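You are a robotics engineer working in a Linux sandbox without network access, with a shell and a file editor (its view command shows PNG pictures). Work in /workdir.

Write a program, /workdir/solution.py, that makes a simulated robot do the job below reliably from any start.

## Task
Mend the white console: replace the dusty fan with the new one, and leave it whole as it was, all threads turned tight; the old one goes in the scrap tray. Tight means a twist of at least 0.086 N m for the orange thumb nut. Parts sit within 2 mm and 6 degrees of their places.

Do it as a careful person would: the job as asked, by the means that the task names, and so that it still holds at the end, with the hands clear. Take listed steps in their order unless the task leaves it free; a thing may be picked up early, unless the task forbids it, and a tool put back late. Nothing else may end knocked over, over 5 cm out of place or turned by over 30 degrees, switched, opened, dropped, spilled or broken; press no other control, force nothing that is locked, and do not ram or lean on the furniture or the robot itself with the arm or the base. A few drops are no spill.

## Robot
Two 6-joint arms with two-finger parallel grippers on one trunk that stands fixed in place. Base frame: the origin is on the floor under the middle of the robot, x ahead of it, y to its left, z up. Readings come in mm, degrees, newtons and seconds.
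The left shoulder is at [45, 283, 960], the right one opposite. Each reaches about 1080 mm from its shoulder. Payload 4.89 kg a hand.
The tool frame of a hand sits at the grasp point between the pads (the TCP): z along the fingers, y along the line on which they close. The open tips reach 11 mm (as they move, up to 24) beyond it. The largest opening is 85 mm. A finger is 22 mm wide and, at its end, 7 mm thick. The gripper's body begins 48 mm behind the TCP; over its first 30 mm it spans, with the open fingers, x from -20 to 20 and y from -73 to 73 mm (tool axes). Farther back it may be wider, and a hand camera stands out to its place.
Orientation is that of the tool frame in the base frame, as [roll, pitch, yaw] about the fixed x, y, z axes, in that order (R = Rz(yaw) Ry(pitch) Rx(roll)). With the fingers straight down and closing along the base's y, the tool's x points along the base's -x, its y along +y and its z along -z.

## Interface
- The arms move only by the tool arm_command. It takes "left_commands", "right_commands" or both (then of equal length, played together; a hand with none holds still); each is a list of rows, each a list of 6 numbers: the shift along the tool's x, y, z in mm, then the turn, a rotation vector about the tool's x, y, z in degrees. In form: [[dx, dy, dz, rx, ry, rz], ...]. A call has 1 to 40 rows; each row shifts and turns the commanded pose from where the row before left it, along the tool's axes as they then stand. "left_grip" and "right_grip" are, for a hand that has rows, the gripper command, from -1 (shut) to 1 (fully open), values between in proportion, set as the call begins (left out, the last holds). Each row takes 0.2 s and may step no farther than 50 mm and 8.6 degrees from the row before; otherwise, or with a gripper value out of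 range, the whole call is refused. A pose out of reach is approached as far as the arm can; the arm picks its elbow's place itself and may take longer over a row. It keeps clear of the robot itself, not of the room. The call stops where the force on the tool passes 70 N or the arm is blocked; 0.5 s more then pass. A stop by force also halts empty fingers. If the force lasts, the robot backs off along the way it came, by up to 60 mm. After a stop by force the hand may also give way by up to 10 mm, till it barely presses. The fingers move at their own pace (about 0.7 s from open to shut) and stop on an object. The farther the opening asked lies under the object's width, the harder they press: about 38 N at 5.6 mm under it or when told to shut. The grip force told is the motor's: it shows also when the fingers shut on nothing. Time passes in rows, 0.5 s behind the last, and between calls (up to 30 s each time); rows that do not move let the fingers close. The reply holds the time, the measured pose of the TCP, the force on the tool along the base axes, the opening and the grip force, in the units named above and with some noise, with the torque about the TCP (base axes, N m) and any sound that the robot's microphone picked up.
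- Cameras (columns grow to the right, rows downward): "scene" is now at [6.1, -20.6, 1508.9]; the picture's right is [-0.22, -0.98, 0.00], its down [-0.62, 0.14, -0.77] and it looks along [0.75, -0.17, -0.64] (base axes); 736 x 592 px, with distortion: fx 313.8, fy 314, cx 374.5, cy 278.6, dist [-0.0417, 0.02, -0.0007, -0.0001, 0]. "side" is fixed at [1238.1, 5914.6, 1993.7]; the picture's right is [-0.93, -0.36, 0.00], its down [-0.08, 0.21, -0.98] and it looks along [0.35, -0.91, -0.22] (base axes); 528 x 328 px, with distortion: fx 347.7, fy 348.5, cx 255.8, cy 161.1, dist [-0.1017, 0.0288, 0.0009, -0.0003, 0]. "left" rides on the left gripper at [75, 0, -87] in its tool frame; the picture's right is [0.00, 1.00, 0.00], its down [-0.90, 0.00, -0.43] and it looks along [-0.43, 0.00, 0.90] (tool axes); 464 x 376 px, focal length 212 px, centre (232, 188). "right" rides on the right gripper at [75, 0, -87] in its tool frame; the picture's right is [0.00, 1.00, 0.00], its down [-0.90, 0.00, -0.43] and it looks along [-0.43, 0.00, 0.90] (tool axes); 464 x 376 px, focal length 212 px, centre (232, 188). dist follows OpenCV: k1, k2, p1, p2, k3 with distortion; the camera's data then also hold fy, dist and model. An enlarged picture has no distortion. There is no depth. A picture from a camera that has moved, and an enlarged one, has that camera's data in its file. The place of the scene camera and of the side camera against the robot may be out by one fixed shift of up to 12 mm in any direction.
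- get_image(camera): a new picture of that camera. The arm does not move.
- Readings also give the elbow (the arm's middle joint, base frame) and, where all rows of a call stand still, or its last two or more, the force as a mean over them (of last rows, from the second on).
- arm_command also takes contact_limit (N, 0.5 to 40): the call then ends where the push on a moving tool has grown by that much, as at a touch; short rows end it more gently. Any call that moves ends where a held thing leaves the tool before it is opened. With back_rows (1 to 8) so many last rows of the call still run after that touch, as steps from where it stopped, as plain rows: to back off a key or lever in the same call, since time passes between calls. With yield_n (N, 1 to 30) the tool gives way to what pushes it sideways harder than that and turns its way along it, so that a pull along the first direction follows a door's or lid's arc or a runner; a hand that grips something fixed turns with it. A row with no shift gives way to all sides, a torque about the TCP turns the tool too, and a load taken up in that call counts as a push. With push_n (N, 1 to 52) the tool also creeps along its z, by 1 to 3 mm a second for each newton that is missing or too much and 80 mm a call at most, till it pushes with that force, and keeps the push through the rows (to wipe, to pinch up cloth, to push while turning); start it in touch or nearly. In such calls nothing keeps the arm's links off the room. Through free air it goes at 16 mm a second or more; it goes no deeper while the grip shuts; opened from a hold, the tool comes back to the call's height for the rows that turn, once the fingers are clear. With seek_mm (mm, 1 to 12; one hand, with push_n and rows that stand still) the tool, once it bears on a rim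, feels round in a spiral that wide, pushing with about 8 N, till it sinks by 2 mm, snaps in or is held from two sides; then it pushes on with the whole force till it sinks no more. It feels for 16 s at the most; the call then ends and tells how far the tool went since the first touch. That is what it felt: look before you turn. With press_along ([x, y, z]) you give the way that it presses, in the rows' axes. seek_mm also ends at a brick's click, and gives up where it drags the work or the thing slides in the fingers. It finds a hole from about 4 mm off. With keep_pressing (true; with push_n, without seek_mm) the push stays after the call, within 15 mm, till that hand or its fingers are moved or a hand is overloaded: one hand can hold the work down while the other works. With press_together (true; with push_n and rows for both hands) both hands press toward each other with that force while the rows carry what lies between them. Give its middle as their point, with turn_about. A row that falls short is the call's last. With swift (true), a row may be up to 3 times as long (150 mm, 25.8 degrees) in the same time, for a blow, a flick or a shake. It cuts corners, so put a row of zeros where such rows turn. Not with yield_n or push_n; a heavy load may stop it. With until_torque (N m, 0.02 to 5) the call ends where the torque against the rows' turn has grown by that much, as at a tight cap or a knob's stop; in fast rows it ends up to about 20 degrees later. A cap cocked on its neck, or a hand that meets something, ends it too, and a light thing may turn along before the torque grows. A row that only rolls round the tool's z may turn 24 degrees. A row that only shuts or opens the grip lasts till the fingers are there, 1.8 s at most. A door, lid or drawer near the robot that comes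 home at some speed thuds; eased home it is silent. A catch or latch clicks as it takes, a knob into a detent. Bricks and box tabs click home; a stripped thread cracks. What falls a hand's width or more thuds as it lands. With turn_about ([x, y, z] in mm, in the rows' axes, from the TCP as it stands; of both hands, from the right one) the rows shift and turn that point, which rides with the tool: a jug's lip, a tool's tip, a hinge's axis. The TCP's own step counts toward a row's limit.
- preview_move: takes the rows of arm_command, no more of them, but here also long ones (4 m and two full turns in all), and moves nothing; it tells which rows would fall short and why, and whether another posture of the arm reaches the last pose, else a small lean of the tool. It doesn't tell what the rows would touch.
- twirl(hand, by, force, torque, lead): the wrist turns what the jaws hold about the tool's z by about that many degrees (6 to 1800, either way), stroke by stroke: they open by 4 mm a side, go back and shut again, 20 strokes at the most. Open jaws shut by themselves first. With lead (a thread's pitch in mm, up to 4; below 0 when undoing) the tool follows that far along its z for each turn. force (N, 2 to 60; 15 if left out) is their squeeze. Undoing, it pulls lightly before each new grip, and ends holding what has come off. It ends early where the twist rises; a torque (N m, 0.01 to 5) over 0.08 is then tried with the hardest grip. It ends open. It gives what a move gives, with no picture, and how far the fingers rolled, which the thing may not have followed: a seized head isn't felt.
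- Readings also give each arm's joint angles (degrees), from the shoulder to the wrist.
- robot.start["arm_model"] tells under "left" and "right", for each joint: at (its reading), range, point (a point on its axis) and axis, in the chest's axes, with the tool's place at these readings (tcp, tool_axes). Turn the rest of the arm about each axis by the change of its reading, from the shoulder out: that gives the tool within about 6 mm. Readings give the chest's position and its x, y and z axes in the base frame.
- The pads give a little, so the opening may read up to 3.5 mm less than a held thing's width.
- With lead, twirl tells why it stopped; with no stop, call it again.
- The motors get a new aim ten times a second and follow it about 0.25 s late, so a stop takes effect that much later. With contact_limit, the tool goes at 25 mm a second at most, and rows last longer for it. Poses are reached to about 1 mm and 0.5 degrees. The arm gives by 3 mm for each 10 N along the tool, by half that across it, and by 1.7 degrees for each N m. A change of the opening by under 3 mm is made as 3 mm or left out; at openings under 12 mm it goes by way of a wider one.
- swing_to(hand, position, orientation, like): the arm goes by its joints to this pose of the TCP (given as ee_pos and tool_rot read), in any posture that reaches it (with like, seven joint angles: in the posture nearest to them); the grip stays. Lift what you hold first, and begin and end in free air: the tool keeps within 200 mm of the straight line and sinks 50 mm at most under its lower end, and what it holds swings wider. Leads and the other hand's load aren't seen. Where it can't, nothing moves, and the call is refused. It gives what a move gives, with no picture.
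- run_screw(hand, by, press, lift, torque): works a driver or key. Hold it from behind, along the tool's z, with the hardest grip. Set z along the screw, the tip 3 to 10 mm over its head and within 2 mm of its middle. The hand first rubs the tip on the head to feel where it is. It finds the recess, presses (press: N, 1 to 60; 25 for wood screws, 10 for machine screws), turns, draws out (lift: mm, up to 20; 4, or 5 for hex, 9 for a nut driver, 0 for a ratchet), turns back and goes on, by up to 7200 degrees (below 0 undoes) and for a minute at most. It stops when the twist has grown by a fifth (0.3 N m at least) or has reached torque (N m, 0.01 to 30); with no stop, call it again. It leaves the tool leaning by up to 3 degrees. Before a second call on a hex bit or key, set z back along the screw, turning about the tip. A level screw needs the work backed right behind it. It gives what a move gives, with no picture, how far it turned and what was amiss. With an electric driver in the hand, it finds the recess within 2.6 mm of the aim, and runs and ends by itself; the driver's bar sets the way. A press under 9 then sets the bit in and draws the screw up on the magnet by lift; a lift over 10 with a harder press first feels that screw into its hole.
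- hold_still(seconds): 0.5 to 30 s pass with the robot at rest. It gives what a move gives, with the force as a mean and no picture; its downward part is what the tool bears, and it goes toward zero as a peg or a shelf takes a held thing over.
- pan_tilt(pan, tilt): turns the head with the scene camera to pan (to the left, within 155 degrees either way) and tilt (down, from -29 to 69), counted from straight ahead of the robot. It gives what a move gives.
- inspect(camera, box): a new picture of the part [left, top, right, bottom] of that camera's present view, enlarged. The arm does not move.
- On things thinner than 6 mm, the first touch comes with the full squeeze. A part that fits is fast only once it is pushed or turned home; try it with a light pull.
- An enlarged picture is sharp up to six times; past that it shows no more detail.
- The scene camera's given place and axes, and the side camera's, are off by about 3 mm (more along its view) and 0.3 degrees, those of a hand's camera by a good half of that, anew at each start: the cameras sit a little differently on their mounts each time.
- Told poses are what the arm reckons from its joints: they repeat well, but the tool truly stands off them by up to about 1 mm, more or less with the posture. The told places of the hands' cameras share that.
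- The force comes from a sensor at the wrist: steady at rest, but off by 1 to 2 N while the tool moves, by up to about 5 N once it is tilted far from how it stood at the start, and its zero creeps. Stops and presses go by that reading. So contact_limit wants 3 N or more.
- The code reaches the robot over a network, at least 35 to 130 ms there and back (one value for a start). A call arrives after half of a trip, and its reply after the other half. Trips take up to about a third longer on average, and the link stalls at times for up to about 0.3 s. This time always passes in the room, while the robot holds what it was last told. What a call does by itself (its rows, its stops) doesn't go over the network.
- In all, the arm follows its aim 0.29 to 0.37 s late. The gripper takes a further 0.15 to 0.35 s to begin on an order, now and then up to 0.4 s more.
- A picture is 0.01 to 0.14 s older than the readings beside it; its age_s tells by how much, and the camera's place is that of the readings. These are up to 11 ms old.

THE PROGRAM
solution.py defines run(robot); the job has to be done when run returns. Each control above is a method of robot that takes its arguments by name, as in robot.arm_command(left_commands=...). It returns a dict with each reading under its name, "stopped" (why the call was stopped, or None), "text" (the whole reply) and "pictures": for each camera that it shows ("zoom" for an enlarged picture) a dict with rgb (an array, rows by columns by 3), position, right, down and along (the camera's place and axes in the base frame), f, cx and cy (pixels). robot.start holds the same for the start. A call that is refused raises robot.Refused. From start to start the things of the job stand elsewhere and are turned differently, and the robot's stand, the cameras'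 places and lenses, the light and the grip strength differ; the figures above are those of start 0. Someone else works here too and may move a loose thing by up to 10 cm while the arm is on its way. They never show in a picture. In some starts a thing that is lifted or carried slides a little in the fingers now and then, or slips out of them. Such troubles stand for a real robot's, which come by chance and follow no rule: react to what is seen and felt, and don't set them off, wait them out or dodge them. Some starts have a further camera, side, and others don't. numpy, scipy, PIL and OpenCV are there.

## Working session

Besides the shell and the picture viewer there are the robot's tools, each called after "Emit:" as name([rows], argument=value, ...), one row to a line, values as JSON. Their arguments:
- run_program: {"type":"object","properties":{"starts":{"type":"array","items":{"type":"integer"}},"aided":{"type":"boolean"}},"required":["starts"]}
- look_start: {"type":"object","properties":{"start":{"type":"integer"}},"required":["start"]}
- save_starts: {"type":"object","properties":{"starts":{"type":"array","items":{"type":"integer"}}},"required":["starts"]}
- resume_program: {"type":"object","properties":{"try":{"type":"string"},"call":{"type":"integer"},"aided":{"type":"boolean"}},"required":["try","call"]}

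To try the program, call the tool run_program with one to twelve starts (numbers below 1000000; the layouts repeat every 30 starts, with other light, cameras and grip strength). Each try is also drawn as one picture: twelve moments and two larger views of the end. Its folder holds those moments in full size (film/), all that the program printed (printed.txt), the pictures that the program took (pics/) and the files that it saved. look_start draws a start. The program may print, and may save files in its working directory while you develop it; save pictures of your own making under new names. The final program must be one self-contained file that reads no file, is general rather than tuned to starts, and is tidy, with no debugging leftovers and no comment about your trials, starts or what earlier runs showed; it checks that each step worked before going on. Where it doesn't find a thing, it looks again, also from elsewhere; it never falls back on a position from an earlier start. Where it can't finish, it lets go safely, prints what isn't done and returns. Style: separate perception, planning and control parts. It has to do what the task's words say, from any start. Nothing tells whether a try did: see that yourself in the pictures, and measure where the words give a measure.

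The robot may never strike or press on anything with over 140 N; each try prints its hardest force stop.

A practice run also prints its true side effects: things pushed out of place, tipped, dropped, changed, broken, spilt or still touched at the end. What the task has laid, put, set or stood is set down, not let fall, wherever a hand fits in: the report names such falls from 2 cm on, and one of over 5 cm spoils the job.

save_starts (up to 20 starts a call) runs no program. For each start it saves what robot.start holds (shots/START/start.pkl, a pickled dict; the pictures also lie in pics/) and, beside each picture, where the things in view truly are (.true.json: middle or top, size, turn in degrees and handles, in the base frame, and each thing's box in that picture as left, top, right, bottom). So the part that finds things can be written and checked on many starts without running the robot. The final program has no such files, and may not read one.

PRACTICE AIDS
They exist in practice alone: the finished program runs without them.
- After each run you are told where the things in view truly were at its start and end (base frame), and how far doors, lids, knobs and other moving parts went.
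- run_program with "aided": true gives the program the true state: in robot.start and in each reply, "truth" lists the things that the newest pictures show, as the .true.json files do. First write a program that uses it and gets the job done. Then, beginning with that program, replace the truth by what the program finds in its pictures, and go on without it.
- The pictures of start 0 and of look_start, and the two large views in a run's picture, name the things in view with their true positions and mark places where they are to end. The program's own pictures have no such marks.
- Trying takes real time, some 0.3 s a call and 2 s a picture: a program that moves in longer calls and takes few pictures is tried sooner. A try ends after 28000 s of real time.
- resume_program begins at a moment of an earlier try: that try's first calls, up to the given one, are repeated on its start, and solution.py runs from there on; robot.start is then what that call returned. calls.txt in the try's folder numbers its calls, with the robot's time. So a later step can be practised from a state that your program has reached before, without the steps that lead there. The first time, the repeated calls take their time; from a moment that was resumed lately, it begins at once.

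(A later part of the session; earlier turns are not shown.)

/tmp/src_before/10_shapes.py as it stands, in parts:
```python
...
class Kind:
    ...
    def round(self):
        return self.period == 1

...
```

```bash
cd /workdir; for s in 115 119; do echo == $s; ls runs/069_start$s/pics | grep png | tail -42 | tr '\n' ' '; echo; python3 - <<E
def rd(p):
    r=[l.split() for l in open(p)]; t=[float(x[1]) for x in r]
    return [(int(x[0]),x[3][:3],round(b-a,1)) for x,a,b in zip(r,[0]+t,t)]
a=rd('/workdir/runs/069_start$s/calls.txt')
cur=[];out=[]
for x in a:
    if x[1]=='arm': cur.append(x[2])
    else:
        out.append('%s %d %s'%(cur[:40],x[0],x[1])); cur=[]
out.append(str(cur[:60]))
print('\n'.join(out[-22:]))
E
done
```

```text
== 115
409_zoom.png 418_zoom.png 420_zoom.png 423_zoom.png 425_zoom.png 428_right.png 431_zoom.png 447_right.png 449_zoom.png 458_zoom.png 468_right.png 470_zoom.png 479_zoom.png 481_zoom.png 486_zoom.png 495_right.png 498_zoom.png 507_right.png 509_zoom.png 518_zoom.png 530_zoom.png 540_right.png 542_zoom.png 551_right.png 553_zoom.png 562_zoom.png 577_zoom.png 586_right.png 588_zoom.png 597_right.png 599_zoom.png 619_zoom.png 628_right.png 630_zoom.png 639_right.png 641_zoom.png 661_zoom.png 670_right.png 672_zoom.png 688_right.png 690_zoom.png 700_zoom.png 
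[1.1, 0.8, 1.3, 0.9, 1.8, 0.9, 1.3, 2.2] 487 get
[7.7] 489 ins
[1.0, 0.9, 1.3, 0.8, 0.9, 0.9, 1.2, 1.7] 498 get
[6.9] 500 ins
[1.0, 0.9, 1.2, 0.9, 1.9, 0.8, 1.3, 2.3] 509 ins
[0.9, 0.9, 1.3, 2.2, 1.1, 0.9, 1.2, 0.9, 0.9, 0.8, 1.3, 0.9, 5.4] 523 ins
[1.1, 0.8, 1.3, 0.9, 1.8, 0.9, 1.2, 2.3] 532 get
[7.2] 534 ins
[1.1, 0.8, 1.3, 0.8, 0.9, 0.9, 1.2, 1.7] 543 get
[7.5] 545 ins
[1.1, 0.9, 1.2, 0.9, 0.9, 0.8, 1.3, 0.9, 0.8, 1.3, 0.9, 0.8, 0.9, 1.3, 0.8, 0.9, 1.3, 1.4] 564 ins
[1.1, 0.8, 1.3, 0.8, 0.9, 0.9, 1.2, 1.7] 573 get
[7.5] 575 ins
[1.1, 0.8, 1.3, 0.8, 0.9, 0.9, 1.2, 1.7] 584 get
[7.8] 586 ins
[1.1, 0.9, 1.2, 0.9, 0.9, 0.8, 1.3, 0.9, 0.8, 1.3, 0.9, 1.6, 0.9, 1.3, 0.8, 0.9, 1.3, 2.0] 605 ins
[1.1, 0.8, 1.3, 0.9, 1.8, 0.9, 1.3, 2.2] 614 get
[7.7] 616 ins
[1.0, 0.9, 1.3, 0.8, 0.9, 0.9, 1.2, 0.9, 0.9, 1.2, 0.9, 0.9, 0.8, 1.3, 1.7] 632 get
[7.1] 634 ins
[1.0, 0.9, 1.3, 0.8, 1.9, 0.8, 1.3, 2.1] 643 ins
[0.8, 0.9, 1.3, 0.8, 0.9, 0.9, 1.2, 0.9, 0.8, 1.3, 0.9, 0.8, 0.9, 1.2, 0.9, 0.9, 0.9, 1.2, 0.9, 0.9, 0.8, 1.3, 0.8, 0.9, 0.9, 1.2, 0.9, 0.9, 0.8, 1.3, 0.8, 0.9, 0.9, 1.2, 0.9, 0.8, 0.9, 1.3]
== 119
271_zoom.png 273_zoom.png 276_zoom.png 278_zoom.png 281_right.png 283_zoom.png 285_zoom.png 288_zoom.png 290_zoom.png 294_zoom.png 296_zoom.png 299_zoom.png 301_zoom.png 304_right.png 307_zoom.png 309_zoom.png 312_zoom.png 314_zoom.png 316_zoom.png 318_zoom.png 321_zoom.png 324_zoom.png 326_right.png 328_zoom.png 330_zoom.png 333_zoom.png 335_zoom.png 339_zoom.png 341_zoom.png 344_zoom.png 346_zoom.png 349_right.png 351_zoom.png 353_zoom.png 359_zoom.png 361_zoom.png 366_zoom.png 368_zoom.png 374_zoom.png 376_zoom.png 381_zoom.png 383_zoom.png 
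[1.5] 278 ins
[8.0] 280 get
[11.3] 282 ins
[1.6] 284 ins
[7.4, 1.6] 287 ins
[1.6] 289 ins
[7.0, 1.5] 292 ins
[1.5] 294 ins
[7.1, 1.6] 297 ins
[1.5] 299 ins
[7.1, 1.7] 302 get
[9.2] 304 ins
[1.5] 306 ins
[6.4, 4.8, 1.1, 1.8] 311 ins
[1.6] 313 ins
[6.4, 4.8, 1.1, 1.7] 318 ins
[1.5] 320 ins
[6.3, 4.9, 1.1, 1.7] 325 ins
[1.5] 327 ins
[6.2, 4.9, 1.2, 1.7] 332 ins
[1.6] 334 ins
[6.1, 4.7, 1.4, 1.9]
```

View /workdir/runs/069_start115/film.png

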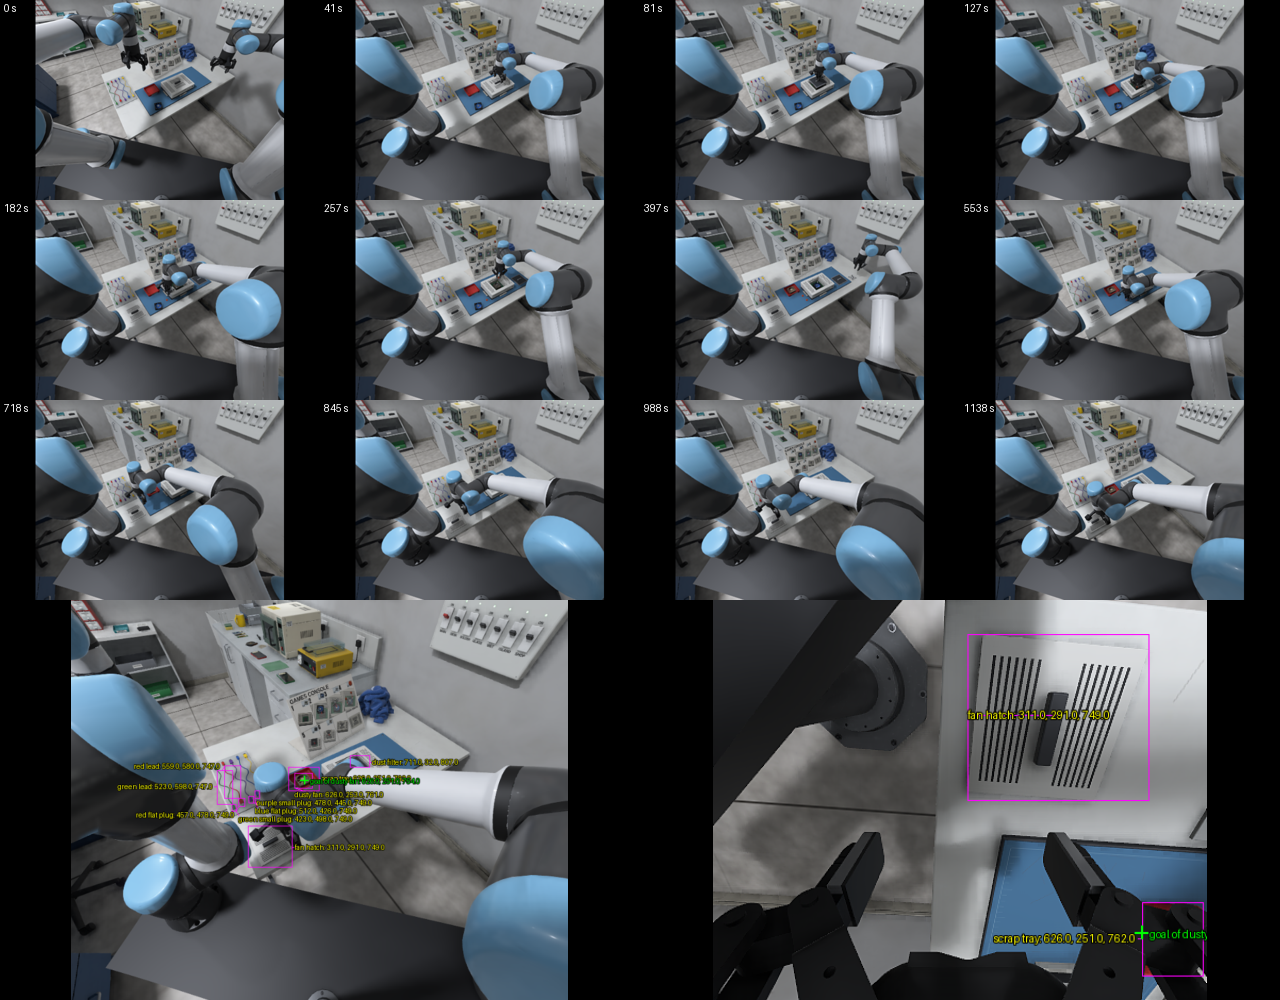

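```bash
cd /workdir && md5sum solution.py dev/solution_f.py && wc -l src/*.py && cat runs/069_start115/printed.txt | tail -40 && tail -60 runs/069_start115/calls.txt
```

```text
f078dba6869840c56b6d2467062bade2  solution.py
f078dba6869840c56b6d2467062bade2  dev/solution_f.py
  108 src/00_head.py
  166 src/10_shapes.py
  383 src/20_vision.py
  181 src/30_spot.py
  232 src/40_plan.py
  170 src/50_arm.py
  625 src/60_job.py
 1865 total
The second nut is tight: it holds a twist of 0.12 N m.
The first nut is tight: it holds a twist of 0.13 N m.
Setback: the fingers did not get hold of the hatch.
Setback: the arm did not get to where it was sent.
Setback: the arm did not get to where it was sent.
Setback: the arm did not get to where it was sent.
Setback: the arm did not get to where it was sent.
Setback: the arm did not get to where it was sent.
Setback: the arm did not get to where it was sent.
Stopped: the arm did not get to where it was sent. Not done: fit the hatch; check the work.
Setback: the arm did not get to where it was sent.
Setback: the arm did not get to where it was sent.
Setback: the arm did not get to where it was sent.
Setback: the arm did not get to where it was sent.
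Setback: the arm did not get to where it was sent.
Setback: the arm did not get to where it was sent.
Setback: the arm did not get to where it was sent.
The hand is not clear: the arm did not get to where it was sent.
622 1073.5 s arm_command
623 1074.7 s arm_command
624 1075.6 s arm_command
625 1076.5 s arm_command
626 1077.7 s arm_command
627 1078.6 s arm_command
628 1079.5 s arm_command
629 1080.3 s arm_command
630 1081.6 s arm_command
631 1083.3 s arm_command
632 1083.3 s get_image
633 1090.4 s arm_command
634 1090.5 s inspect
635 1091.5 s arm_command
636 1092.4 s arm_command
637 1093.7 s arm_command
638 1094.5 s arm_command
639 1096.4 s arm_command
640 1097.2 s arm_command
641 1098.5 s arm_command
642 1100.6 s arm_command
643 1100.7 s inspect
644 1101.5 s arm_command
645 1102.4 s arm_command
646 1103.7 s arm_command
647 1104.5 s arm_command
648 1105.4 s arm_command
649 1106.3 s arm_command
650 1107.5 s arm_command
651 1108.4 s arm_command
652 1109.2 s arm_command
653 1110.5 s arm_command
654 1111.4 s arm_command
655 1112.2 s arm_command
656 1113.1 s arm_command
657 1114.3 s arm_command
658 1115.2 s arm_command
659 1116.1 s arm_command
660 1117.0 s arm_command
661 1118.2 s arm_command
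662 1119.1 s arm_command
663 1120.0 s arm_command
664 1120.8 s arm_command
665 1122.1 s arm_command
666 1122.9 s arm_command
667 1123.8 s arm_command
668 1124.7 s arm_command
669 1125.9 s arm_command
670 1126.8 s arm_command
671 1127.7 s arm_command
672 1128.5 s arm_command
673 1129.8 s arm_command
674 1130.6 s arm_command
675 1131.5 s arm_command
676 1132.4 s arm_command
677 1133.6 s arm_command
678 1134.5 s arm_command
679 1135.3 s arm_command
680 1136.2 s arm_command
681 1137.5 s arm_command
```

```bash
cd /workdir && cat src/40_plan.py src/50_arm.py
```

```text
# ======================================================================================================
# Planning
# ======================================================================================================

DOWN = pose(axes=np.diag([-1.0, 1.0, -1.0]))    # the tool over a frame: fingers down, closing along its y
TRAVEL = 50.0           # the TCP's height over the console's top on its way from place to place
OVERVIEW = 160.0        # the same for pictures of the whole mat
WIDE_OPEN = 85.0
WRIST_STOP = 168.0      # the last joint is used up to this far either way
THREAD_PITCH = 0.7


class Reach:
    """What an arm reaches with the fingers pointing down, more or less."""
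    LINKS, WRIST, SIDE_STEP, HAND = 817.0, 100.0, 134.0, 242.0
    NEAREST = 240.0     # any nearer to its foot, the hand would meet the robot

    def __init__(self, start, side):
        self.foot = np.array(start["chest position"]) + np.array(start["arm_model"][side]["point"][0])

    def outward(self, frame):
        way = (frame[:3, 3] - self.foot) * [1, 1, 0]
        return way / np.linalg.norm(way)

    def bearing(self, tool):
        """The angle of the first joint."""
        x, y, _ = carry(tool, (0, 0, -self.HAND)) - self.foot
        side_step = np.sign(self.foot[1]) * min(self.SIDE_STEP / np.hypot(x, y), 1)
        return float(np.degrees(np.arctan2(y, x) + np.arcsin(side_step)))

    def roll(self, tool):
        """The angle of the last joint."""
        return wrap(self.bearing(tool) - yaw_of(tool @ DOWN))

    def strain(self, tool):
        """A cost that keeps the last joint away from its stops."""
        return max(abs(self.roll(tool)) - (WRIST_STOP - 20), 0)

    def spare(self, tool):
        """How much farther out the hand could go."""
        wrist = carry(tool, (0, 0, -self.HAND)) - self.foot
        lean = np.arctan2(tool[:3, 2] @ pose(yaw=self.bearing(tool))[:3, 0], -tool[2, 2])
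        level = np.sqrt(max(self.LINKS ** 2 - (wrist[2] - self.WRIST * np.sin(lean)) ** 2, 0))
        return float(np.hypot(level + self.WRIST * np.cos(lean), self.SIDE_STEP) - np.hypot(*wrist[:2]))

    def drawn_in(self, tool, spare=8.0):
        """The pose, brought as much nearer as the arm needs, and no nearer than it can come."""
        too_near = self.NEAREST - np.linalg.norm((tool[:3, 3] - self.foot)[:2])
        return pose(self.outward(tool) * max(min(self.spare(tool) - spare, 0), too_near)) @ tool

    def leaned(self, tool, pivot, most=36.0, sideways=1.0):
        """The pose, leaned back about a point by as much as the arm needs, up to a limit.

        With sideways under 1, it leans less about its x, so that both fingers stay about equally far ahead.
        """
        axis = tool[:3, :3] @ (tool[:3, :3].T @ np.cross(self.outward(tool), UP) * [sideways, 1, 0])
        for angle in range(int(most) + 1):
            turn = twist(np.r_[0, 0, 0, axis / np.linalg.norm(axis) * angle])
            leaning = pose(pivot) @ turn @ pose(-pivot) @ tool
            if self.spare(leaning) >= 6:
                break
        return leaning


def opening_for(kind):
    return kind.grip_width + 11


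def grasp_of(kind):
    """The tool's pose in the frame of the thing that it holds."""
    return pose((0, 0, kind.grip_floor + 1 + tip_reach(kind.grip_width))) @ DOWN


def approach_of(kind):
    """Where the tool stands, seen from its grasp, with the finger tips just over the thing."""
    return pose((0, 0, kind.grip_floor - kind.height - 4))


def pinch_of(kind):
    """The tool's pose, in a thing's frame, to hold it by the two faces of its rim, clear of its middle."""
    position = (17 + tip_reach(kind.thickness), 0, kind.face - kind.thickness / 2)
    return pose(position, axes=np.column_stack([(0, -1, 0), (0, 0, 1), (-1, 0, 0)]))


def hanging(tool):
    """The pose that a leaning hand has once it is swung about its wrist until the fingers point down."""
    axis = np.cross(UP, tool[:3, 2])
    swing = Rotation.from_rotvec(tilt_of(tool) * axis / np.linalg.norm(axis), degrees=True).as_matrix()
    return pose(carry(tool, (0, 0, -Reach.HAND)) - Reach.HAND * UP, axes=swing @ tool[:3, :3])


def grasp_in_reach(kind, place, reach):
    """The tool's pose to take a thing, leaned where the arm needs it, and then less deep for the tips' corners."""
    grasp, approach = place @ grasp_of(kind), approach_of(kind)
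    tips = carry(grasp, (0, 0, tip_reach(kind.grip_width)))
    grasp = reach.leaned(grasp @ approach, tips, sideways=0.2) @ inverse(approach)
    dip = np.abs(place[:3, 2] @ grasp[:3, :2]) @ (11, opening_for(kind) / 2 + 7)
    return grasp @ pose((0, 0, -dip))


def squared(held):
    """A thing's pose in the tool's frame once the pads have pushed it to their middle and in line with them."""
    turn = Rotation.from_rotvec(np.cross(held[:3, 1], (0, np.sign(held[1, 1]), 0)))
    return pose(held[:3, 3] * [1, 0, 1], axes=turn.as_matrix() @ held[:3, :3])


def outline(kind, place):
    """Points on the upper edges of a thing."""
    return carry(place, box((0, 0), kind.half, kind.face, spacing=4)[:, :3])


def clearance(tool, opening, points):
    """How near the hand comes to any of the points; under 0 if some lie inside it or between its fingers."""
    local = carry(inverse(tool), points)[:, None]
    between = [(-11.5, -opening / 2 - 8, -75), (11.5, opening / 2 + 8, tip_reach(opening))]
    boxes = np.concatenate([gripper_boxes(opening), [between]])
    gaps = np.maximum(boxes[:, 0] - local, local - boxes[:, 1])
    return float((np.linalg.norm(np.maximum(gaps, 0), axis=-1) + np.minimum(gaps.max(-1), 0)).min(initial=np.inf))


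def best_grasp(kind, place, reach, yaw, obstacles):
    """Of the poses that a lying thing could have, the one to take it by: with room for the hand and its wrist,
    with both fingers equally high, with the camera on the high side, and near a yaw."""
    def merit(option):
        tool = option @ grasp_of(kind)
        room = min(clearance(tool, opening_for(kind), obstacles), 8) - reach.strain(tool)
        return room - 15 * abs(option[2, 1]) - 4 * option[2, 0] - abs(wrap(yaw_of(option) - yaw)) / 60

    if kind.is_nut:
        return max((pose(place[:3, 3], yaw + turn) for turn in (0, 45, -45, 90, -90)), key=merit)
    return max((place @ pose(yaw=turn) for turn in range(0, 360, kind.period)), key=merit)


def foot_of(nut_place, yaw):
    """The level frame under a fallen nut, with its x away from the nut's head, or at a yaw if that is up or down."""
    yaw = heading(-nut_place[:3, 2]) if tilt_of(nut_place) > STEEP else yaw
    return at_height(pose((nut_place @ NUT_MIDDLE)[:3, 3], yaw), carry(nut_place, NUT_HULL)[:, 2].min())


def pitched_grasp(foot, pitch):
    """The tool's pose to hold a nut that lies on a frame, pitched about its y, with the tips' corners clear of it."""
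    height = max(3, 1 + 11 * abs(np.sin(np.radians(pitch))))
    return raised(foot, height) @ pitched(pitch) @ pose((0, 0, tip_reach(NUT.grip_width))) @ DOWN


def grasp_of_fallen(foot, swing, reach, obstacles):
    """The quarter turn from a fallen nut's foot, and the tool's pose, that leave most room for the hand.

    The fingers may stand off that quarter turn by up to swing, and take the nut with their edges or at a slant.
    """
    edges = obstacles[np.linalg.norm(obstacles - foot[:3, 3], axis=1) < 150]
    obstacles = np.vstack([edges, np.minimum(edges, (np.inf, np.inf, foot[2, 3] + 9))])     # and the walls under them
    options = []
    for quarter, turn, shift, pitch in product(QUARTERS, range(-swing, swing + 1, 5), (0, -5, 5, -7, 7),
                                               range(-20, 21, 10)):
        tool = pitched_grasp(foot @ pose(yaw=quarter + turn) @ pose((shift, 0, 0)), pitch)
        room = min(clearance(tool, opening_for(NUT), obstacles), 4) - reach.strain(tool)
        cost = shift ** 2 / 50 + abs(turn) / 2 / swing + abs(pitch) / 10 + quarter % 180 / 90
        options.append((room - cost, quarter, tool))
    return max(options, key=lambda option: option[0])[1:]


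def parking_spot(ground, console, reach, kind, things, margin):
    """A bare spot near the console with room for a thing and the hand, away from the rest and the bench's edge."""
    half = max(kind.half[0] + margin, 26)
    points = carry(console, np.dstack([ground.xy, np.zeros(ground.xy.shape[:2])]))
    out = np.linalg.norm((points - reach.foot)[..., :2], axis=-1)
    free = ground.xy[..., 1] > ground.FRONT + 4 * margin
    for other, place in things:
        room = 22 if other.grip_width > other.half[0] else 8    # some are taken by their outside
        free &= (np.abs(carry(inverse(place), points)[..., :2]) > np.add(other.half, room)).any(-1)
    obstacles = np.vstack([outline(other, place) for other, place in things])
    options = []
    for level, bare in ground.bare.items():
        fits = cv2.erode((bare & free).astype(np.uint8), np.ones((2 * round(half / ground.GRAIN) + 1,) * 2)) > 0
        fits &= out > reach.NEAREST + 100
        costs = np.linalg.norm(ground.xy[fits], axis=1) + 0.4 * out[fits] + (200 if level == BENCH_TOP else 0)
        options += [(cost, *xy, level) for cost, xy in zip(costs, ground.xy[fits])]
    for _, *spot in sorted(options):
        tool = console @ pose(spot) @ grasp_of(kind)
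        if (reach.spare(at_height(tool, console[2, 3] + TRAVEL)) > 15
                and clearance(tool, opening_for(kind), obstacles) > 12):
            return console @ pose(spot)
    return None


def parking_plan(ground, console, reach, kinds, things, least_margin):
    """A spot for each of the kinds, as roomy as can be had, or None."""
    for margin in range(16, least_margin - 1, -4):
        taken = list(things)
        for kind in kinds:
            spot = parking_spot(ground, console, reach, kind, taken, margin)
            if spot is None:
                break
            taken.append((kind, spot))
        else:
            return [spot for _, spot in taken[len(things):]]
    return None


def pose_in_tray(tray, held, reach, yaw, obstacles):
    """The tool's pose that lays the held fan on the tray's floor, with most room and least lean."""
    options = []
    for x, y, turn in product((0, -7, 7, -14, 14), (0, -6, 6, -12, 12), QUARTERS):
        place = tray @ pose((x, y, TRAY_FLOOR), turn)
        above = reach.leaned(raised(place @ inverse(held), 30), place[:3, 3] + 30 * UP)
        if reach.spare(above) > 0:
            tool = raised(above, -30)
            room = min(clearance(tool, FAN.grip_width + 6, obstacles), 5) - reach.strain(tool)
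            options.append((room - tilt_of(tool) / 2 - np.hypot(x, y) / 20 - abs(wrap(yaw_of(place) - yaw)) / 90, tool))
    return max(options, key=lambda option: option[0])[1] if options else None


def rows_between(start, end, step=48.0):
    """Rows of arm_command that lead straight from one pose to another."""
    shift, turn = end[:3, 3] - start[:3, 3], untwist(inverse(start) @ end)[3:]
    count = int(max(np.linalg.norm(shift) / step, np.linalg.norm(turn) / 8.4)) + 1
    frames = [pose(shift * k / count) @ start @ twist(np.r_[0, 0, 0, turn * k / count]) for k in range(count + 1)]
    return [untwist(inverse(a) @ b) for a, b in zip(frames, frames[1:])]


def roll_rows(angle, advance=0.0, step=24.0):
    """Rows that roll the tool about its z, while it goes on along it."""
    count = max(1, int(np.ceil(abs(angle) / step)))
    return [np.array([0, 0, advance, 0, 0, angle]) / count] * count


def travel_in(angle):
    """How far a nut goes along its thread in a turn by this angle."""
    return THREAD_PITCH * angle / 360


# ======================================================================================================
# Control
# ======================================================================================================

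class Mishap(Exception):
    """A step went wrong in a way that another attempt may mend."""


class Blocked(Mishap):
    """The arm could not go where it was sent."""


class Unfinished(Exception):
    """The job cannot go on."""


STILL = np.zeros(6)


class Arm:
    """One arm with its gripper and its camera."""

    def __init__(self, robot, side):
        self.robot, self.side = robot, side
        self.reach = Reach(robot.start, side)
        self.note(robot.start)
        self.first_picture = robot.start["pictures"][side]
        self.mount = inverse(self.tool) @ camera_pose(self.first_picture)
        self.camera_error, self.balance = np.eye(4), 1.0
        self.load, self.held = None, None   # the part in the fingers, and its pose in the tool's frame

    def note(self, reply):
        def reading(name):
            return np.array(reply[f"{self.side}_{name}"], float)

        axes = Rotation.from_euler("xyz", reading("tool_rot"), degrees=True).as_matrix()
        self.tool = pose(reading("ee_pos"), axes=axes)
        self.torque = reading("ft_torque")[2]
        self.width = float(reading("width"))
        self.wrist = reading("joint angles")[-1] * (-1 if self.side == "left" else 1)    # the arms are mirrored
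        self.stopped = reply["stopped"]

    def play(self, rows, opening=None, **options):
        """Plays rows and tells whether they ran to their end. Raises Mishap if the part in the fingers is lost."""
        if opening is not None:
            options[f"{self.side}_grip"] = float(np.clip(2 * opening / WIDE_OPEN - 1, -1, 1))
        for first in range(0, len(rows), 40):
            options[f"{self.side}_commands"] = [[float(value) for value in row] for row in rows[first:first + 40]]
            self.note(self.robot.arm_command(**options))
            if self.stopped:
                break
        if self.load and self.width < self.load.kind.grip_width - 5:
            lost, self.load = self.load, None
            lost.place, lost.seated, lost.dropped = self.tool @ self.held, False, True
            self.play([STILL], opening=opening_for(lost.kind))
            raise Mishap(f"the {lost.name} slipped out of the fingers")
        return not self.stopped

    def move(self, *stops, opening=None):
        """Goes through the poses in free air, and comes to rest.

        Rows count from the commanded pose, which a push leaves ahead of the true one: that takes a second go.
        """
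        for way in (stops, stops[-1:]):
            rows = [row for start, end in zip([self.tool, *way], way) for row in rows_between(start, end)]
            if not self.play([*rows, STILL], opening):
                break
            if np.linalg.norm((self.tool - stops[-1])[:3, 3]) < 6:
                return
        self.play([STILL] * 3)
        raise Blocked("the arm did not get to where it was sent")

    def travel(self, target, height, opening=None):
        """Goes up to a height, across, and down to the target."""
        if self.tool[2, 3] < height - 3:
            self.move(self.reach.drawn_in(at_height(self.tool, height), 4))
        above = self.reach.drawn_in(at_height(target, max(height, target[2, 3])), 4)
        self.untangle(above)
        self.move(above, target, opening=opening)

    def untangle(self, target):
        """Rolls the hand on the spot where the turn to the target is long, or must go the long way round."""
        turn = self.reach.roll(target) - self.wrist - (self.reach.bearing(target) - self.reach.bearing(self.tool))
        if abs(turn) > 100:
            self.roll_to(np.clip(self.wrist + turn, -WRIST_STOP, WRIST_STOP))

    def roll_to(self, wrist):
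        self.play(roll_rows(wrist - self.wrist))

    def settle(self, target, tolerance):
        """Works the last tenths of a millimetre out of the pose. The joints stick, so each try takes a run-up."""
        for _ in range(3):
            error = untwist(inverse(self.tool) @ target)
            if np.hypot(*error[:2]) < tolerance and abs(error[5]) < tolerance:
                return
            outward = self.reach.outward(self.tool)
            away = twist(np.r_[self.tool[:3, :3].T @ (3 * np.cross(UP, outward) - 3 * outward + UP), 0, 0, 1])
            self.play([untwist(away), STILL, untwist(inverse(away) @ twist(error * [0.5, 0.5, 0, 0, 0, 0.5]))])

    def advance(self, distance, limit, way=(0, 0, 1), step=2.5):
        """Goes slowly along a way in the tool's axes, and tells whether a push of limit N stopped the hand."""
        count = int(abs(distance) / step) + 1
        return not self.play([np.r_[way, 0, 0, 0] * distance / count] * count, contact_limit=limit)

    def creep_to(self, target):
        """Goes slowly to a pose, and tells whether it got there without a touch."""
        return self.play(rows_between(self.tool, target, 4), contact_limit=6)

    def feel(self, distance, limit=4.0, step=2.5):
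        """Goes down slowly, or up for a distance under 0, and tells whether something stopped the hand."""
        return self.advance(distance, limit, self.tool[:3, :3].T @ -UP, step)

    def feel_down_to(self, height, limit=4.0):
        return self.feel(self.tool[2, 3] - height, limit)

    def seek(self, push):
        """Feels round for the held part's way in and pushes it home. Tells whether it is guided now."""
        self.play([STILL] * 2, push_n=push, seek_mm=3)
        return "two sides" in (self.stopped or "")

    def grip(self, part):
        """Closes the fingers in two goes, so that they meet the part gently."""
        self.play([STILL], opening=part.kind.grip_width + 1.5)
        self.play([STILL], opening=0)
        if not -3.5 < self.width - part.kind.grip_width < 2:
            self.play([STILL], opening=opening_for(part.kind))
            raise Mishap(f"the fingers did not get hold of the {part.name}")
        self.load, self.held = part, squared(inverse(self.tool) @ part.place)

    def release(self, room=8.0):
        part, self.load = self.load, None
        part.place = self.tool @ self.held
        self.play([STILL], opening=part.kind.grip_width + room)

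    def pinch(self, tool, thickness, height):
        """Comes from a height to a pose with the fingers sideways, and closes them on the rim between them."""
        before = tool @ pose((0, 0, -35))
        self.travel(at_height(hanging(before), height), height, thickness + 20)
        self.move(before)
        if self.creep_to(tool):
            self.play([STILL], opening=thickness + 1.5)
            self.play([STILL], opening=0)
        if not self.pinches(thickness):
            raise Mishap(f"the {self.side} hand did not get hold of the rim")

    def pinches(self, thickness):
        return max(thickness - 3.5, 0.6) < self.width < thickness + 2

    def withdraw(self, rest):
        """Lets go of a rim, backs away from it and goes to a pose of rest."""
        if tilt_of(self.tool) > 45:
            self.play([STILL], opening=self.width + 18)
            self.move(self.tool @ pose((0, 0, -35)))
            self.move(at_height(hanging(self.tool), rest[2, 3]))
        self.travel(rest, rest[2, 3])

    def view_of(self, picture):
        camera = camera_pose(picture)
        view = View(picture, camera @ self.camera_error, camera @ inverse(self.mount), self.width, self.balance)
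        view.screens = [(view.tool @ self.held, self.load.kind.body)] if self.load else []
        return view

    def look(self, points=None):
        """A new picture, enlarged round the points if there are any."""
        if points is None:
            return self.view_of(self.robot.get_image(camera=self.side)["pictures"][self.side])
        box = View(self.first_picture, self.tool @ self.mount @ self.camera_error).box_round(points)
        return self.view_of(self.robot.inspect(camera=self.side, box=box)["pictures"]["zoom"])
```

```bash
cd /workdir && cat src/60_job.py | sed -n 1,330p
```

```text
# ======================================================================================================
# The job
# ======================================================================================================

USUAL_TOP = 818.0           # about the height of the console's top on a work bench: where the search begins
REST = (400.0, 640.0, 1150.0)   # where the left hand waits
HANDOVER = (-170.0, -30.0, 80.0)    # where the hands pass a part to each other, in the console's frame
HANDOVER_TILT = 25.0        # the part is tilted up toward the left hand, to spare that arm's wrist
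NUT_STAND = (-95.0, 0.0, 0.0)   # where a fallen nut is stood up again, in the console's frame
TIGHT = 0.12                # N m; the job asks for 0.086 at least
STROKE = 2 * WRIST_STOP
THREAD_LENGTH = 4.0         # a nut takes this far over its seat
ATTEMPTS = 7


class Job:
    def __init__(self, robot):
        self.robot = robot
        self.arm, self.helper = Arm(robot, "right"), Arm(robot, "left")
        self.console = None
        self.spots = {}
        blades = circle((0, 0), 12, 12)
        self.hatch = Part("hatch", HATCH, is_grey, box((0, 0), (60, 60), 6), raised(pose(), HATCH_SEAT), 6, 25)
        self.filter = Part("dust filter", FILTER, is_grey, box((0, 0), (40, 40), 6), raised(pose(), FILTER_SEAT), 12)
        self.guard = Part("guard", GUARD, is_grey, circle((0, 0), 4, 6), raised(pose(), GUARD_SEAT), 10)
        self.old_fan = Part("dusty fan", FAN, is_brown, blades, raised(pose(), FAN_SEAT), 25)
        self.new_fan = Part("new fan", FAN, is_blue, blades, raised(pose(), FAN_SEAT), 25)
        self.nuts = [Part(f"{which} nut", NUT, is_orange, circle((0, 0), 5, 7), rim=8, push=6)
                     for which in ("first", "second")]
        self.tray = Part("scrap tray", TRAY, is_red, box((0, 0), (48, 43), 15))
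        self.stack = [self.hatch, self.filter, *self.nuts, self.guard]
        self.parts = [self.hatch, self.filter, self.guard, self.old_fan, self.new_fan, *self.nuts, self.tray]
        for part in (*self.stack, self.old_fan):
            part.seated = True

    def steps(self):
        """The job as a list of what is to be done, the method that does it, and that method's arguments."""
        return [("find the console", self.find_console), ("look over the bench", self.survey),
                *[(f"take out the {part.name}", self.take_out, part) for part in self.stack],
                ("put the dusty fan in the scrap tray", self.scrap),
                *[(f"fit the {part.name}", self.put_in, part) for part in [self.new_fan, *self.stack[::-1]]],
                ("check the work", self.check)]

    @staticmethod
    def attempt(method, *arguments):
        for _ in range(ATTEMPTS):
            try:
                return method(*arguments)
            except Mishap as mishap:
                reason = str(mishap)
                print(f"Setback: {reason}.")
        raise Unfinished(reason)

    # ---- Getting about

    @property
    def top(self):
        return self.console[2, 3]

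    def travel(self, target, opening=None):
        self.arm.travel(target, self.top + TRAVEL, opening)

    def hover(self, place, height=TRAVEL):
        """Brings the hand over a place and facing it, as near as it reaches, and opens it if it is empty."""
        place = trued(place, 12)
        distance = (self.top + height + tilt_of(place) - place[2, 3]) / place[2, 2]
        tool = self.arm.reach.leaned(place @ pose((0, 0, distance)) @ DOWN, place[:3, 3], tilt_of(place))
        self.travel(self.arm.reach.drawn_in(tool), None if self.arm.load else WIDE_OPEN)

    def carry_over(self, place):
        """Brings the held part over a place, turned as it is to lie there."""
        self.travel(self.arm.reach.drawn_in(at_height(place @ inverse(self.arm.held), self.top + TRAVEL), 4))

    def things(self, but=None):
        """The kinds and places of the console and of what lies about it."""
        lying = [part for part in self.parts if part.place is not None and not part.seated]
        return [(CONSOLE, self.console)] + [(p.kind, p.place) for p in lying if p not in (but, self.arm.load)]

    def obstacles(self, but=None):
        """Points on the edges of the console's opening, of the knobs or bare studs in it, and of the other things."""
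        knobs = [carry(part.seat, circle((0, 0), 9 if part.seated else 2, 9)[:, :3])
                 for part in (*self.nuts, self.guard) if part.seat is not None and not (part is but and part.seated)]
        return np.vstack([carry(self.console, np.vstack([WELL_EDGES, *knobs])),
                          *[outline(*thing) for thing in self.things(but)]])

    def best_grasp(self, part, place):
        return best_grasp(part.kind, place, self.arm.reach, yaw_of(self.console), self.obstacles(part))

    # ---- Finding the console

    def console_guesses(self):
        """Places that look like the console, in the first pictures and then in new ones from elsewhere."""
        plane = pose((550, -150, USUAL_TOP))
        pictures = self.robot.start["pictures"]
        views = [View(pictures["scene"]), self.arm.view_of(pictures["right"]), self.helper.view_of(pictures["left"])]
        self.helper.travel(pose(REST) @ DOWN, REST[2])
        for bearing in (0, 45, -45, 20):
            guesses = sorted((spot_console(view, plane, 650) for view in views), key=lambda guess: -guess[0])
            yield from (place for likeness, place in guesses if likeness > 0.35)
            station = at_height(pose(self.arm.reach.foot, bearing) @ pose((550, 0, 0)), USUAL_TOP + 220)
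            self.arm.travel(station @ DOWN, station[2, 3], WIDE_OPEN)
            views = [self.arm.look(), View(self.robot.get_image(camera="scene")["pictures"]["scene"])]

    def find_console(self):
        for guess in self.console_guesses():
            self.console = turned_near(guess, heading(self.arm.reach.outward(guess)) - 90, 180)
            self.hover(self.console @ pose((-80, 0, 0)), OVERVIEW)
            view = self.arm.look()
            likeness, place = max((spot_console(view, raised(self.console, height), 60, 2.5)
                                   for height in range(-36, 37, 12)), key=lambda guess: guess[0])
            if likeness > 0.4:
                self.console = turned_near(place, yaw_of(self.console), 180)
                self.arm.balance = white_balance(view, self.console)
                if self.measure_console():
                    return
        raise Unfinished("the console is not to be seen")

    def measure_console(self):
        """Finds the console's exact pose and the camera's error, by a touch and by pictures from two sides."""
        self.hover(self.console, TRAVEL + 25)
        self.arm.travel(self.console @ pose((-95, 0, TRAVEL)) @ DOWN, self.top + TRAVEL + 25, 14)
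        if not self.arm.feel_down_to(self.top):
            return False
        self.console = at_height(self.console, self.arm.tool[2, 3] - tip_reach(self.arm.width))
        views, places = [], []
        for turn in (180, 0):
            self.hover(self.console @ pose(yaw=turn), TRAVEL + 12)
            views.append(self.arm.look())
            guesses = [raised(self.console, height) for height in (-4, -2, 0, 2, 4)]
            found = locate(views[-1], CLOSED_CONSOLE, guesses, 12, 4, FREE, count=2)[0]
            if found.merit < CLOSED_CONSOLE.good:
                return False
            places.append(found.place)
        self.arm.camera_error, self.console = calibrate(views, places, self.top)
        return True

    def sight_console(self, view):
        """Follows the console in the little play that its cradle leaves it."""
        fits = [fit([view], CONSOLE, self.console, LYING), *locate(view, CONSOLE, [self.console], 8, 1, LYING, count=5)]
        found = max(fits, key=lambda f: f.merit - 0.01 * apart(f.place, self.console))
        if found.merit >= CONSOLE.good:
            self.console = found.place

    # ---- Finding the other things

    def levels(self, part):
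        """The heights on which a part may lie."""
        levels = [BOARD_TOP, BENCH_TOP]
        if part.seat is not None:
            levels += [BOARD_TOP + TRAY_FLOOR, part.seat[2, 3], part.seat[2, 3] + part.rim, 0.0]
        return self.top + np.unique(levels)

    def stations(self):
        offsets = (-130, 0), (-390, -50), (260, 0), (-500, 0), (-260, 90), (0, -120)
        return [self.console @ pose((x, y, 0)) for x, y in offsets]

    def floor_at(self, place):
        """The lowest and the highest level on which a fallen thing may stand at a place."""
        u, v = np.abs(carry(inverse(self.console), place[:3, 3])[:2])
        if max(u, v) < WELL_HALF:
            return self.top + FAN_SEAT, self.top
        if u < CONSOLE.half[0] and v < CONSOLE.half[1]:
            return self.top + FILTER_SEAT, self.top
        return self.top + BENCH_TOP, self.top + BOARD_TOP + 8

    def spot(self, view, part, tilted=False):
        """The likely places of a part in a picture taken from high up."""
        below = pose(view.camera[:3, 3] + 90 * view.camera[:3, 2], yaw_of(self.console))
        fits = locate(view, part.kind, [at_height(below, level) for level in self.levels(part)], 260, 180, FREE)
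        if tilted and not part.kind.is_nut:
            fits += locate_tilted(view, part.kind, at_height(levelled(view.tool), self.top - 30), 120, self.floor_at)
        places = [other.place for other in self.nuts if part.kind.is_nut and other is not part]
        known = len(places)
        for found in sorted(fits, key=lambda f: 0.002 * tilt_of(f.place) - f.merit):
            if (found.merit > part.kind.good - 0.2 and part.has_colour(view, found.place)
                    and all(view.pixels_apart(found.place, place) > 8 for place in places)):
                places.append(found.place)
        return places[known:]

    def survey(self):
        """Finds the new fan, the tray, and spots for the part in the hand and for those that are to come out."""
        wanted = [part for part in self.parts if part is self.arm.load or part.seated and part in self.stack]
        ground = Ground()
        for station, margin in zip(self.stations(), (8, 8, 8, 8, 4, 0)):
            self.hover(station, OVERVIEW)
            view = self.arm.look()
            ground.add(view, self.console)
            for part in (self.new_fan, self.tray):
                if part.place is None:
                    part.place = next(iter(self.spot(view, part)), None)
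            spots = parking_plan(ground, self.console, self.arm.reach, [p.kind for p in wanted], self.things(), margin)
            if spots and self.new_fan.place is not None and self.tray.place is not None:
                self.spots.update(zip(wanted, spots))
                return
        raise Unfinished("the new fan, the scrap tray or room for the parts is not to be seen")

    def examine(self, part, guess):
        """The exact fit of a loose part that lies about at a guess, flat or tilted and with either side up, or None."""
        views = []
        for shift in (self.arm.mount[0, 3], 0):
            try:
                self.hover(eased(guess, 30) @ pose((shift, 0, 0)))
            except Blocked:
                return None
            views.append(self.arm.look(part.kind.surround(guess, 16)))
        fits = [found for found in locate_loose(views, part.kind, guess, self.levels(part))
                if carry(found.place, found.kind.corners)[:, 2].min() > self.top + BENCH_TOP - 5]
        return part.best_of(views[-1], sorted(fits, key=lambda f: 0.02 * min(tilt_of(f.place), 4) - f.merit))

    def guesses(self, part):
        """Where a loose part may be: where it last was, and then where it shows from high up."""
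        if not part.dropped:
            yield part.place
        last = pose(part.place[:3, 3], yaw_of(self.console))
        for station in [last, *[last @ pose((x, y, 0)) for x, y in ((90, 0), (-90, 0), (0, -80), (0, 80))],
                        *self.stations()]:
            self.hover(station, OVERVIEW)
            yield from self.spot(self.arm.look(), part, tilted=True)[:2]

    def find(self, part):
        for guess in self.guesses(part):
            guess = self.best_grasp(part, guess)
            for side in (0, 180):
                found = self.examine(part, guess @ pose(yaw=side))
                if found is not None:
                    part.kind, part.dropped = found.kind, False
                    part.place = turned_near(trued(found.place), yaw_of(part.place), part.kind.period)
                    return
        raise Unfinished(f"the {part.name} is not to be seen")

    def sight_in_console(self, part):
        """Looks for a part in its seat, and tells whether it is there."""
        self.hover(self.console)
        view = self.arm.look()
        self.sight_console(view)
        if part.seat is None:
            self.assign_studs(view)
        part.place = self.console @ part.seat
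        if part.kind.radius < 50:
            view = self.arm.look(part.kind.surround(part.place, 8))
        found = part.best_of(view, locate(view, part.kind, [part.place], 3, 4, LYING if part.kind.is_nut else FREE))
        if found is not None:
            part.place = found.place
        return found is not None

    def assign_studs(self, view):
        seats = [pose((x, y, NUT_SEAT)) for x, y in product((-STUD_PITCH, STUD_PITCH), repeat=2)]
        seats = [seat for seat in seats if self.nuts[0].has_colour(view, self.console @ seat)]
        if len(seats) != len(self.nuts):
            raise Mishap("the two thumb nuts are not to be seen")
        for nut, seat in zip(self.nuts, seats):
            nut.seat, nut.place = seat, self.console @ seat

    # ---- Taking and laying down

    def take(self, part):
        """Gets a part into the fingers, right side up if it is to be used again."""
        if self.arm.load is not part:
            self.pick_up(part)
        if part.kind in RIGHTED and part is not self.old_fan:
            self.turn_over(part)

    def is_at_seat(self, part):
        return apart(part.place, self.console @ part.seat) < 8

    def pick_up(self, part):
        """Takes hold of a part and lifts it clear, wherever it is."""
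        if not (part.seated and self.sight_in_console(part)):
            part.seated = False
            self.find(part)
            if part.kind.is_nut:
                self.recover(part)
            part.seated = self.is_at_seat(part)
        if part.seated and part.kind.is_nut:
            self.unscrew(part)
        else:
            self.close_on(part)
        self.lift()
        if tilt_of(self.arm.tool @ self.arm.held) > 3:
            self.carry_over(levelled(self.arm.tool @ self.arm.held))

    def lift(self):
        """Draws the held part gently out of what it sits in, and then up to the height for travel."""
        part = self.arm.load
        if self.arm.feel(-part.rim - 0.4 * part.push, limit=1.6 * part.push):
            self.arm.release()
            raise Mishap(f"the {part.name} is stuck")
        part.seated = False
        height = max(self.top + TRAVEL, self.arm.tool[2, 3] + 10)
        self.arm.move(self.arm.reach.drawn_in(at_height(self.arm.tool, height), 4))

    def reach_round(self, part, grasp):
        """Brings the open fingers down on both sides of a part."""
        above = grasp @ approach_of(part.kind)
        height = max(self.top + TRAVEL + tilt_of(above) / 2, above[2, 3] + 8)
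        self.travel(self.arm.reach.drawn_in(at_height(above, height), 4), opening_for(part.kind))
        if self.arm.creep_to(above):
            self.arm.settle(above, 0.45 if part.kind.is_nut else 1.0)
            self.arm.advance((inverse(self.arm.tool) @ grasp)[2, 3], limit=6)
        if (inverse(self.arm.tool) @ grasp)[2, 3] > 2.5:
            raise Mishap(f"something is in the way of the fingers at the {part.name}")

    def close_on(self, part):
        place = self.best_grasp(part, trued(part.place))
        part.place = place if part.kind.is_nut else turned_near(place, yaw_of(part.place), 180)
        grasp = grasp_in_reach(part.kind, place, self.arm.reach)
        if self.arm.reach.spare(grasp) < 0:
            raise Unfinished(f"the {part.name} is out of reach")
        self.reach_round(part, grasp)
        self.arm.grip(part)

    def measure_held(self, view=None):
        """Finds how the part sits in the fingers, and tells whether it could be made out."""
        kind = self.arm.load.kind
        if view is None or kind.radius < 50:
            view = self.arm.look(kind.surround(self.arm.tool @ self.arm.held, 8))
        found = locate_held(view.behind(), kind, view.tool @ self.arm.held)
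        if found is not None:
            self.arm.held = inverse(view.tool) @ found.place
        return found is not None

    def set_down(self, tool):
        """Lowers the held part until it stands, about where the tool has this pose, and lets go of it.

        Tells whether it did.
        """
        part = self.arm.load
        self.travel(raised(tool, 30))
        touched = self.arm.feel(44, step=1.2)
        if not touched or self.arm.tool[2, 3] > tool[2, 3] + 8:
```

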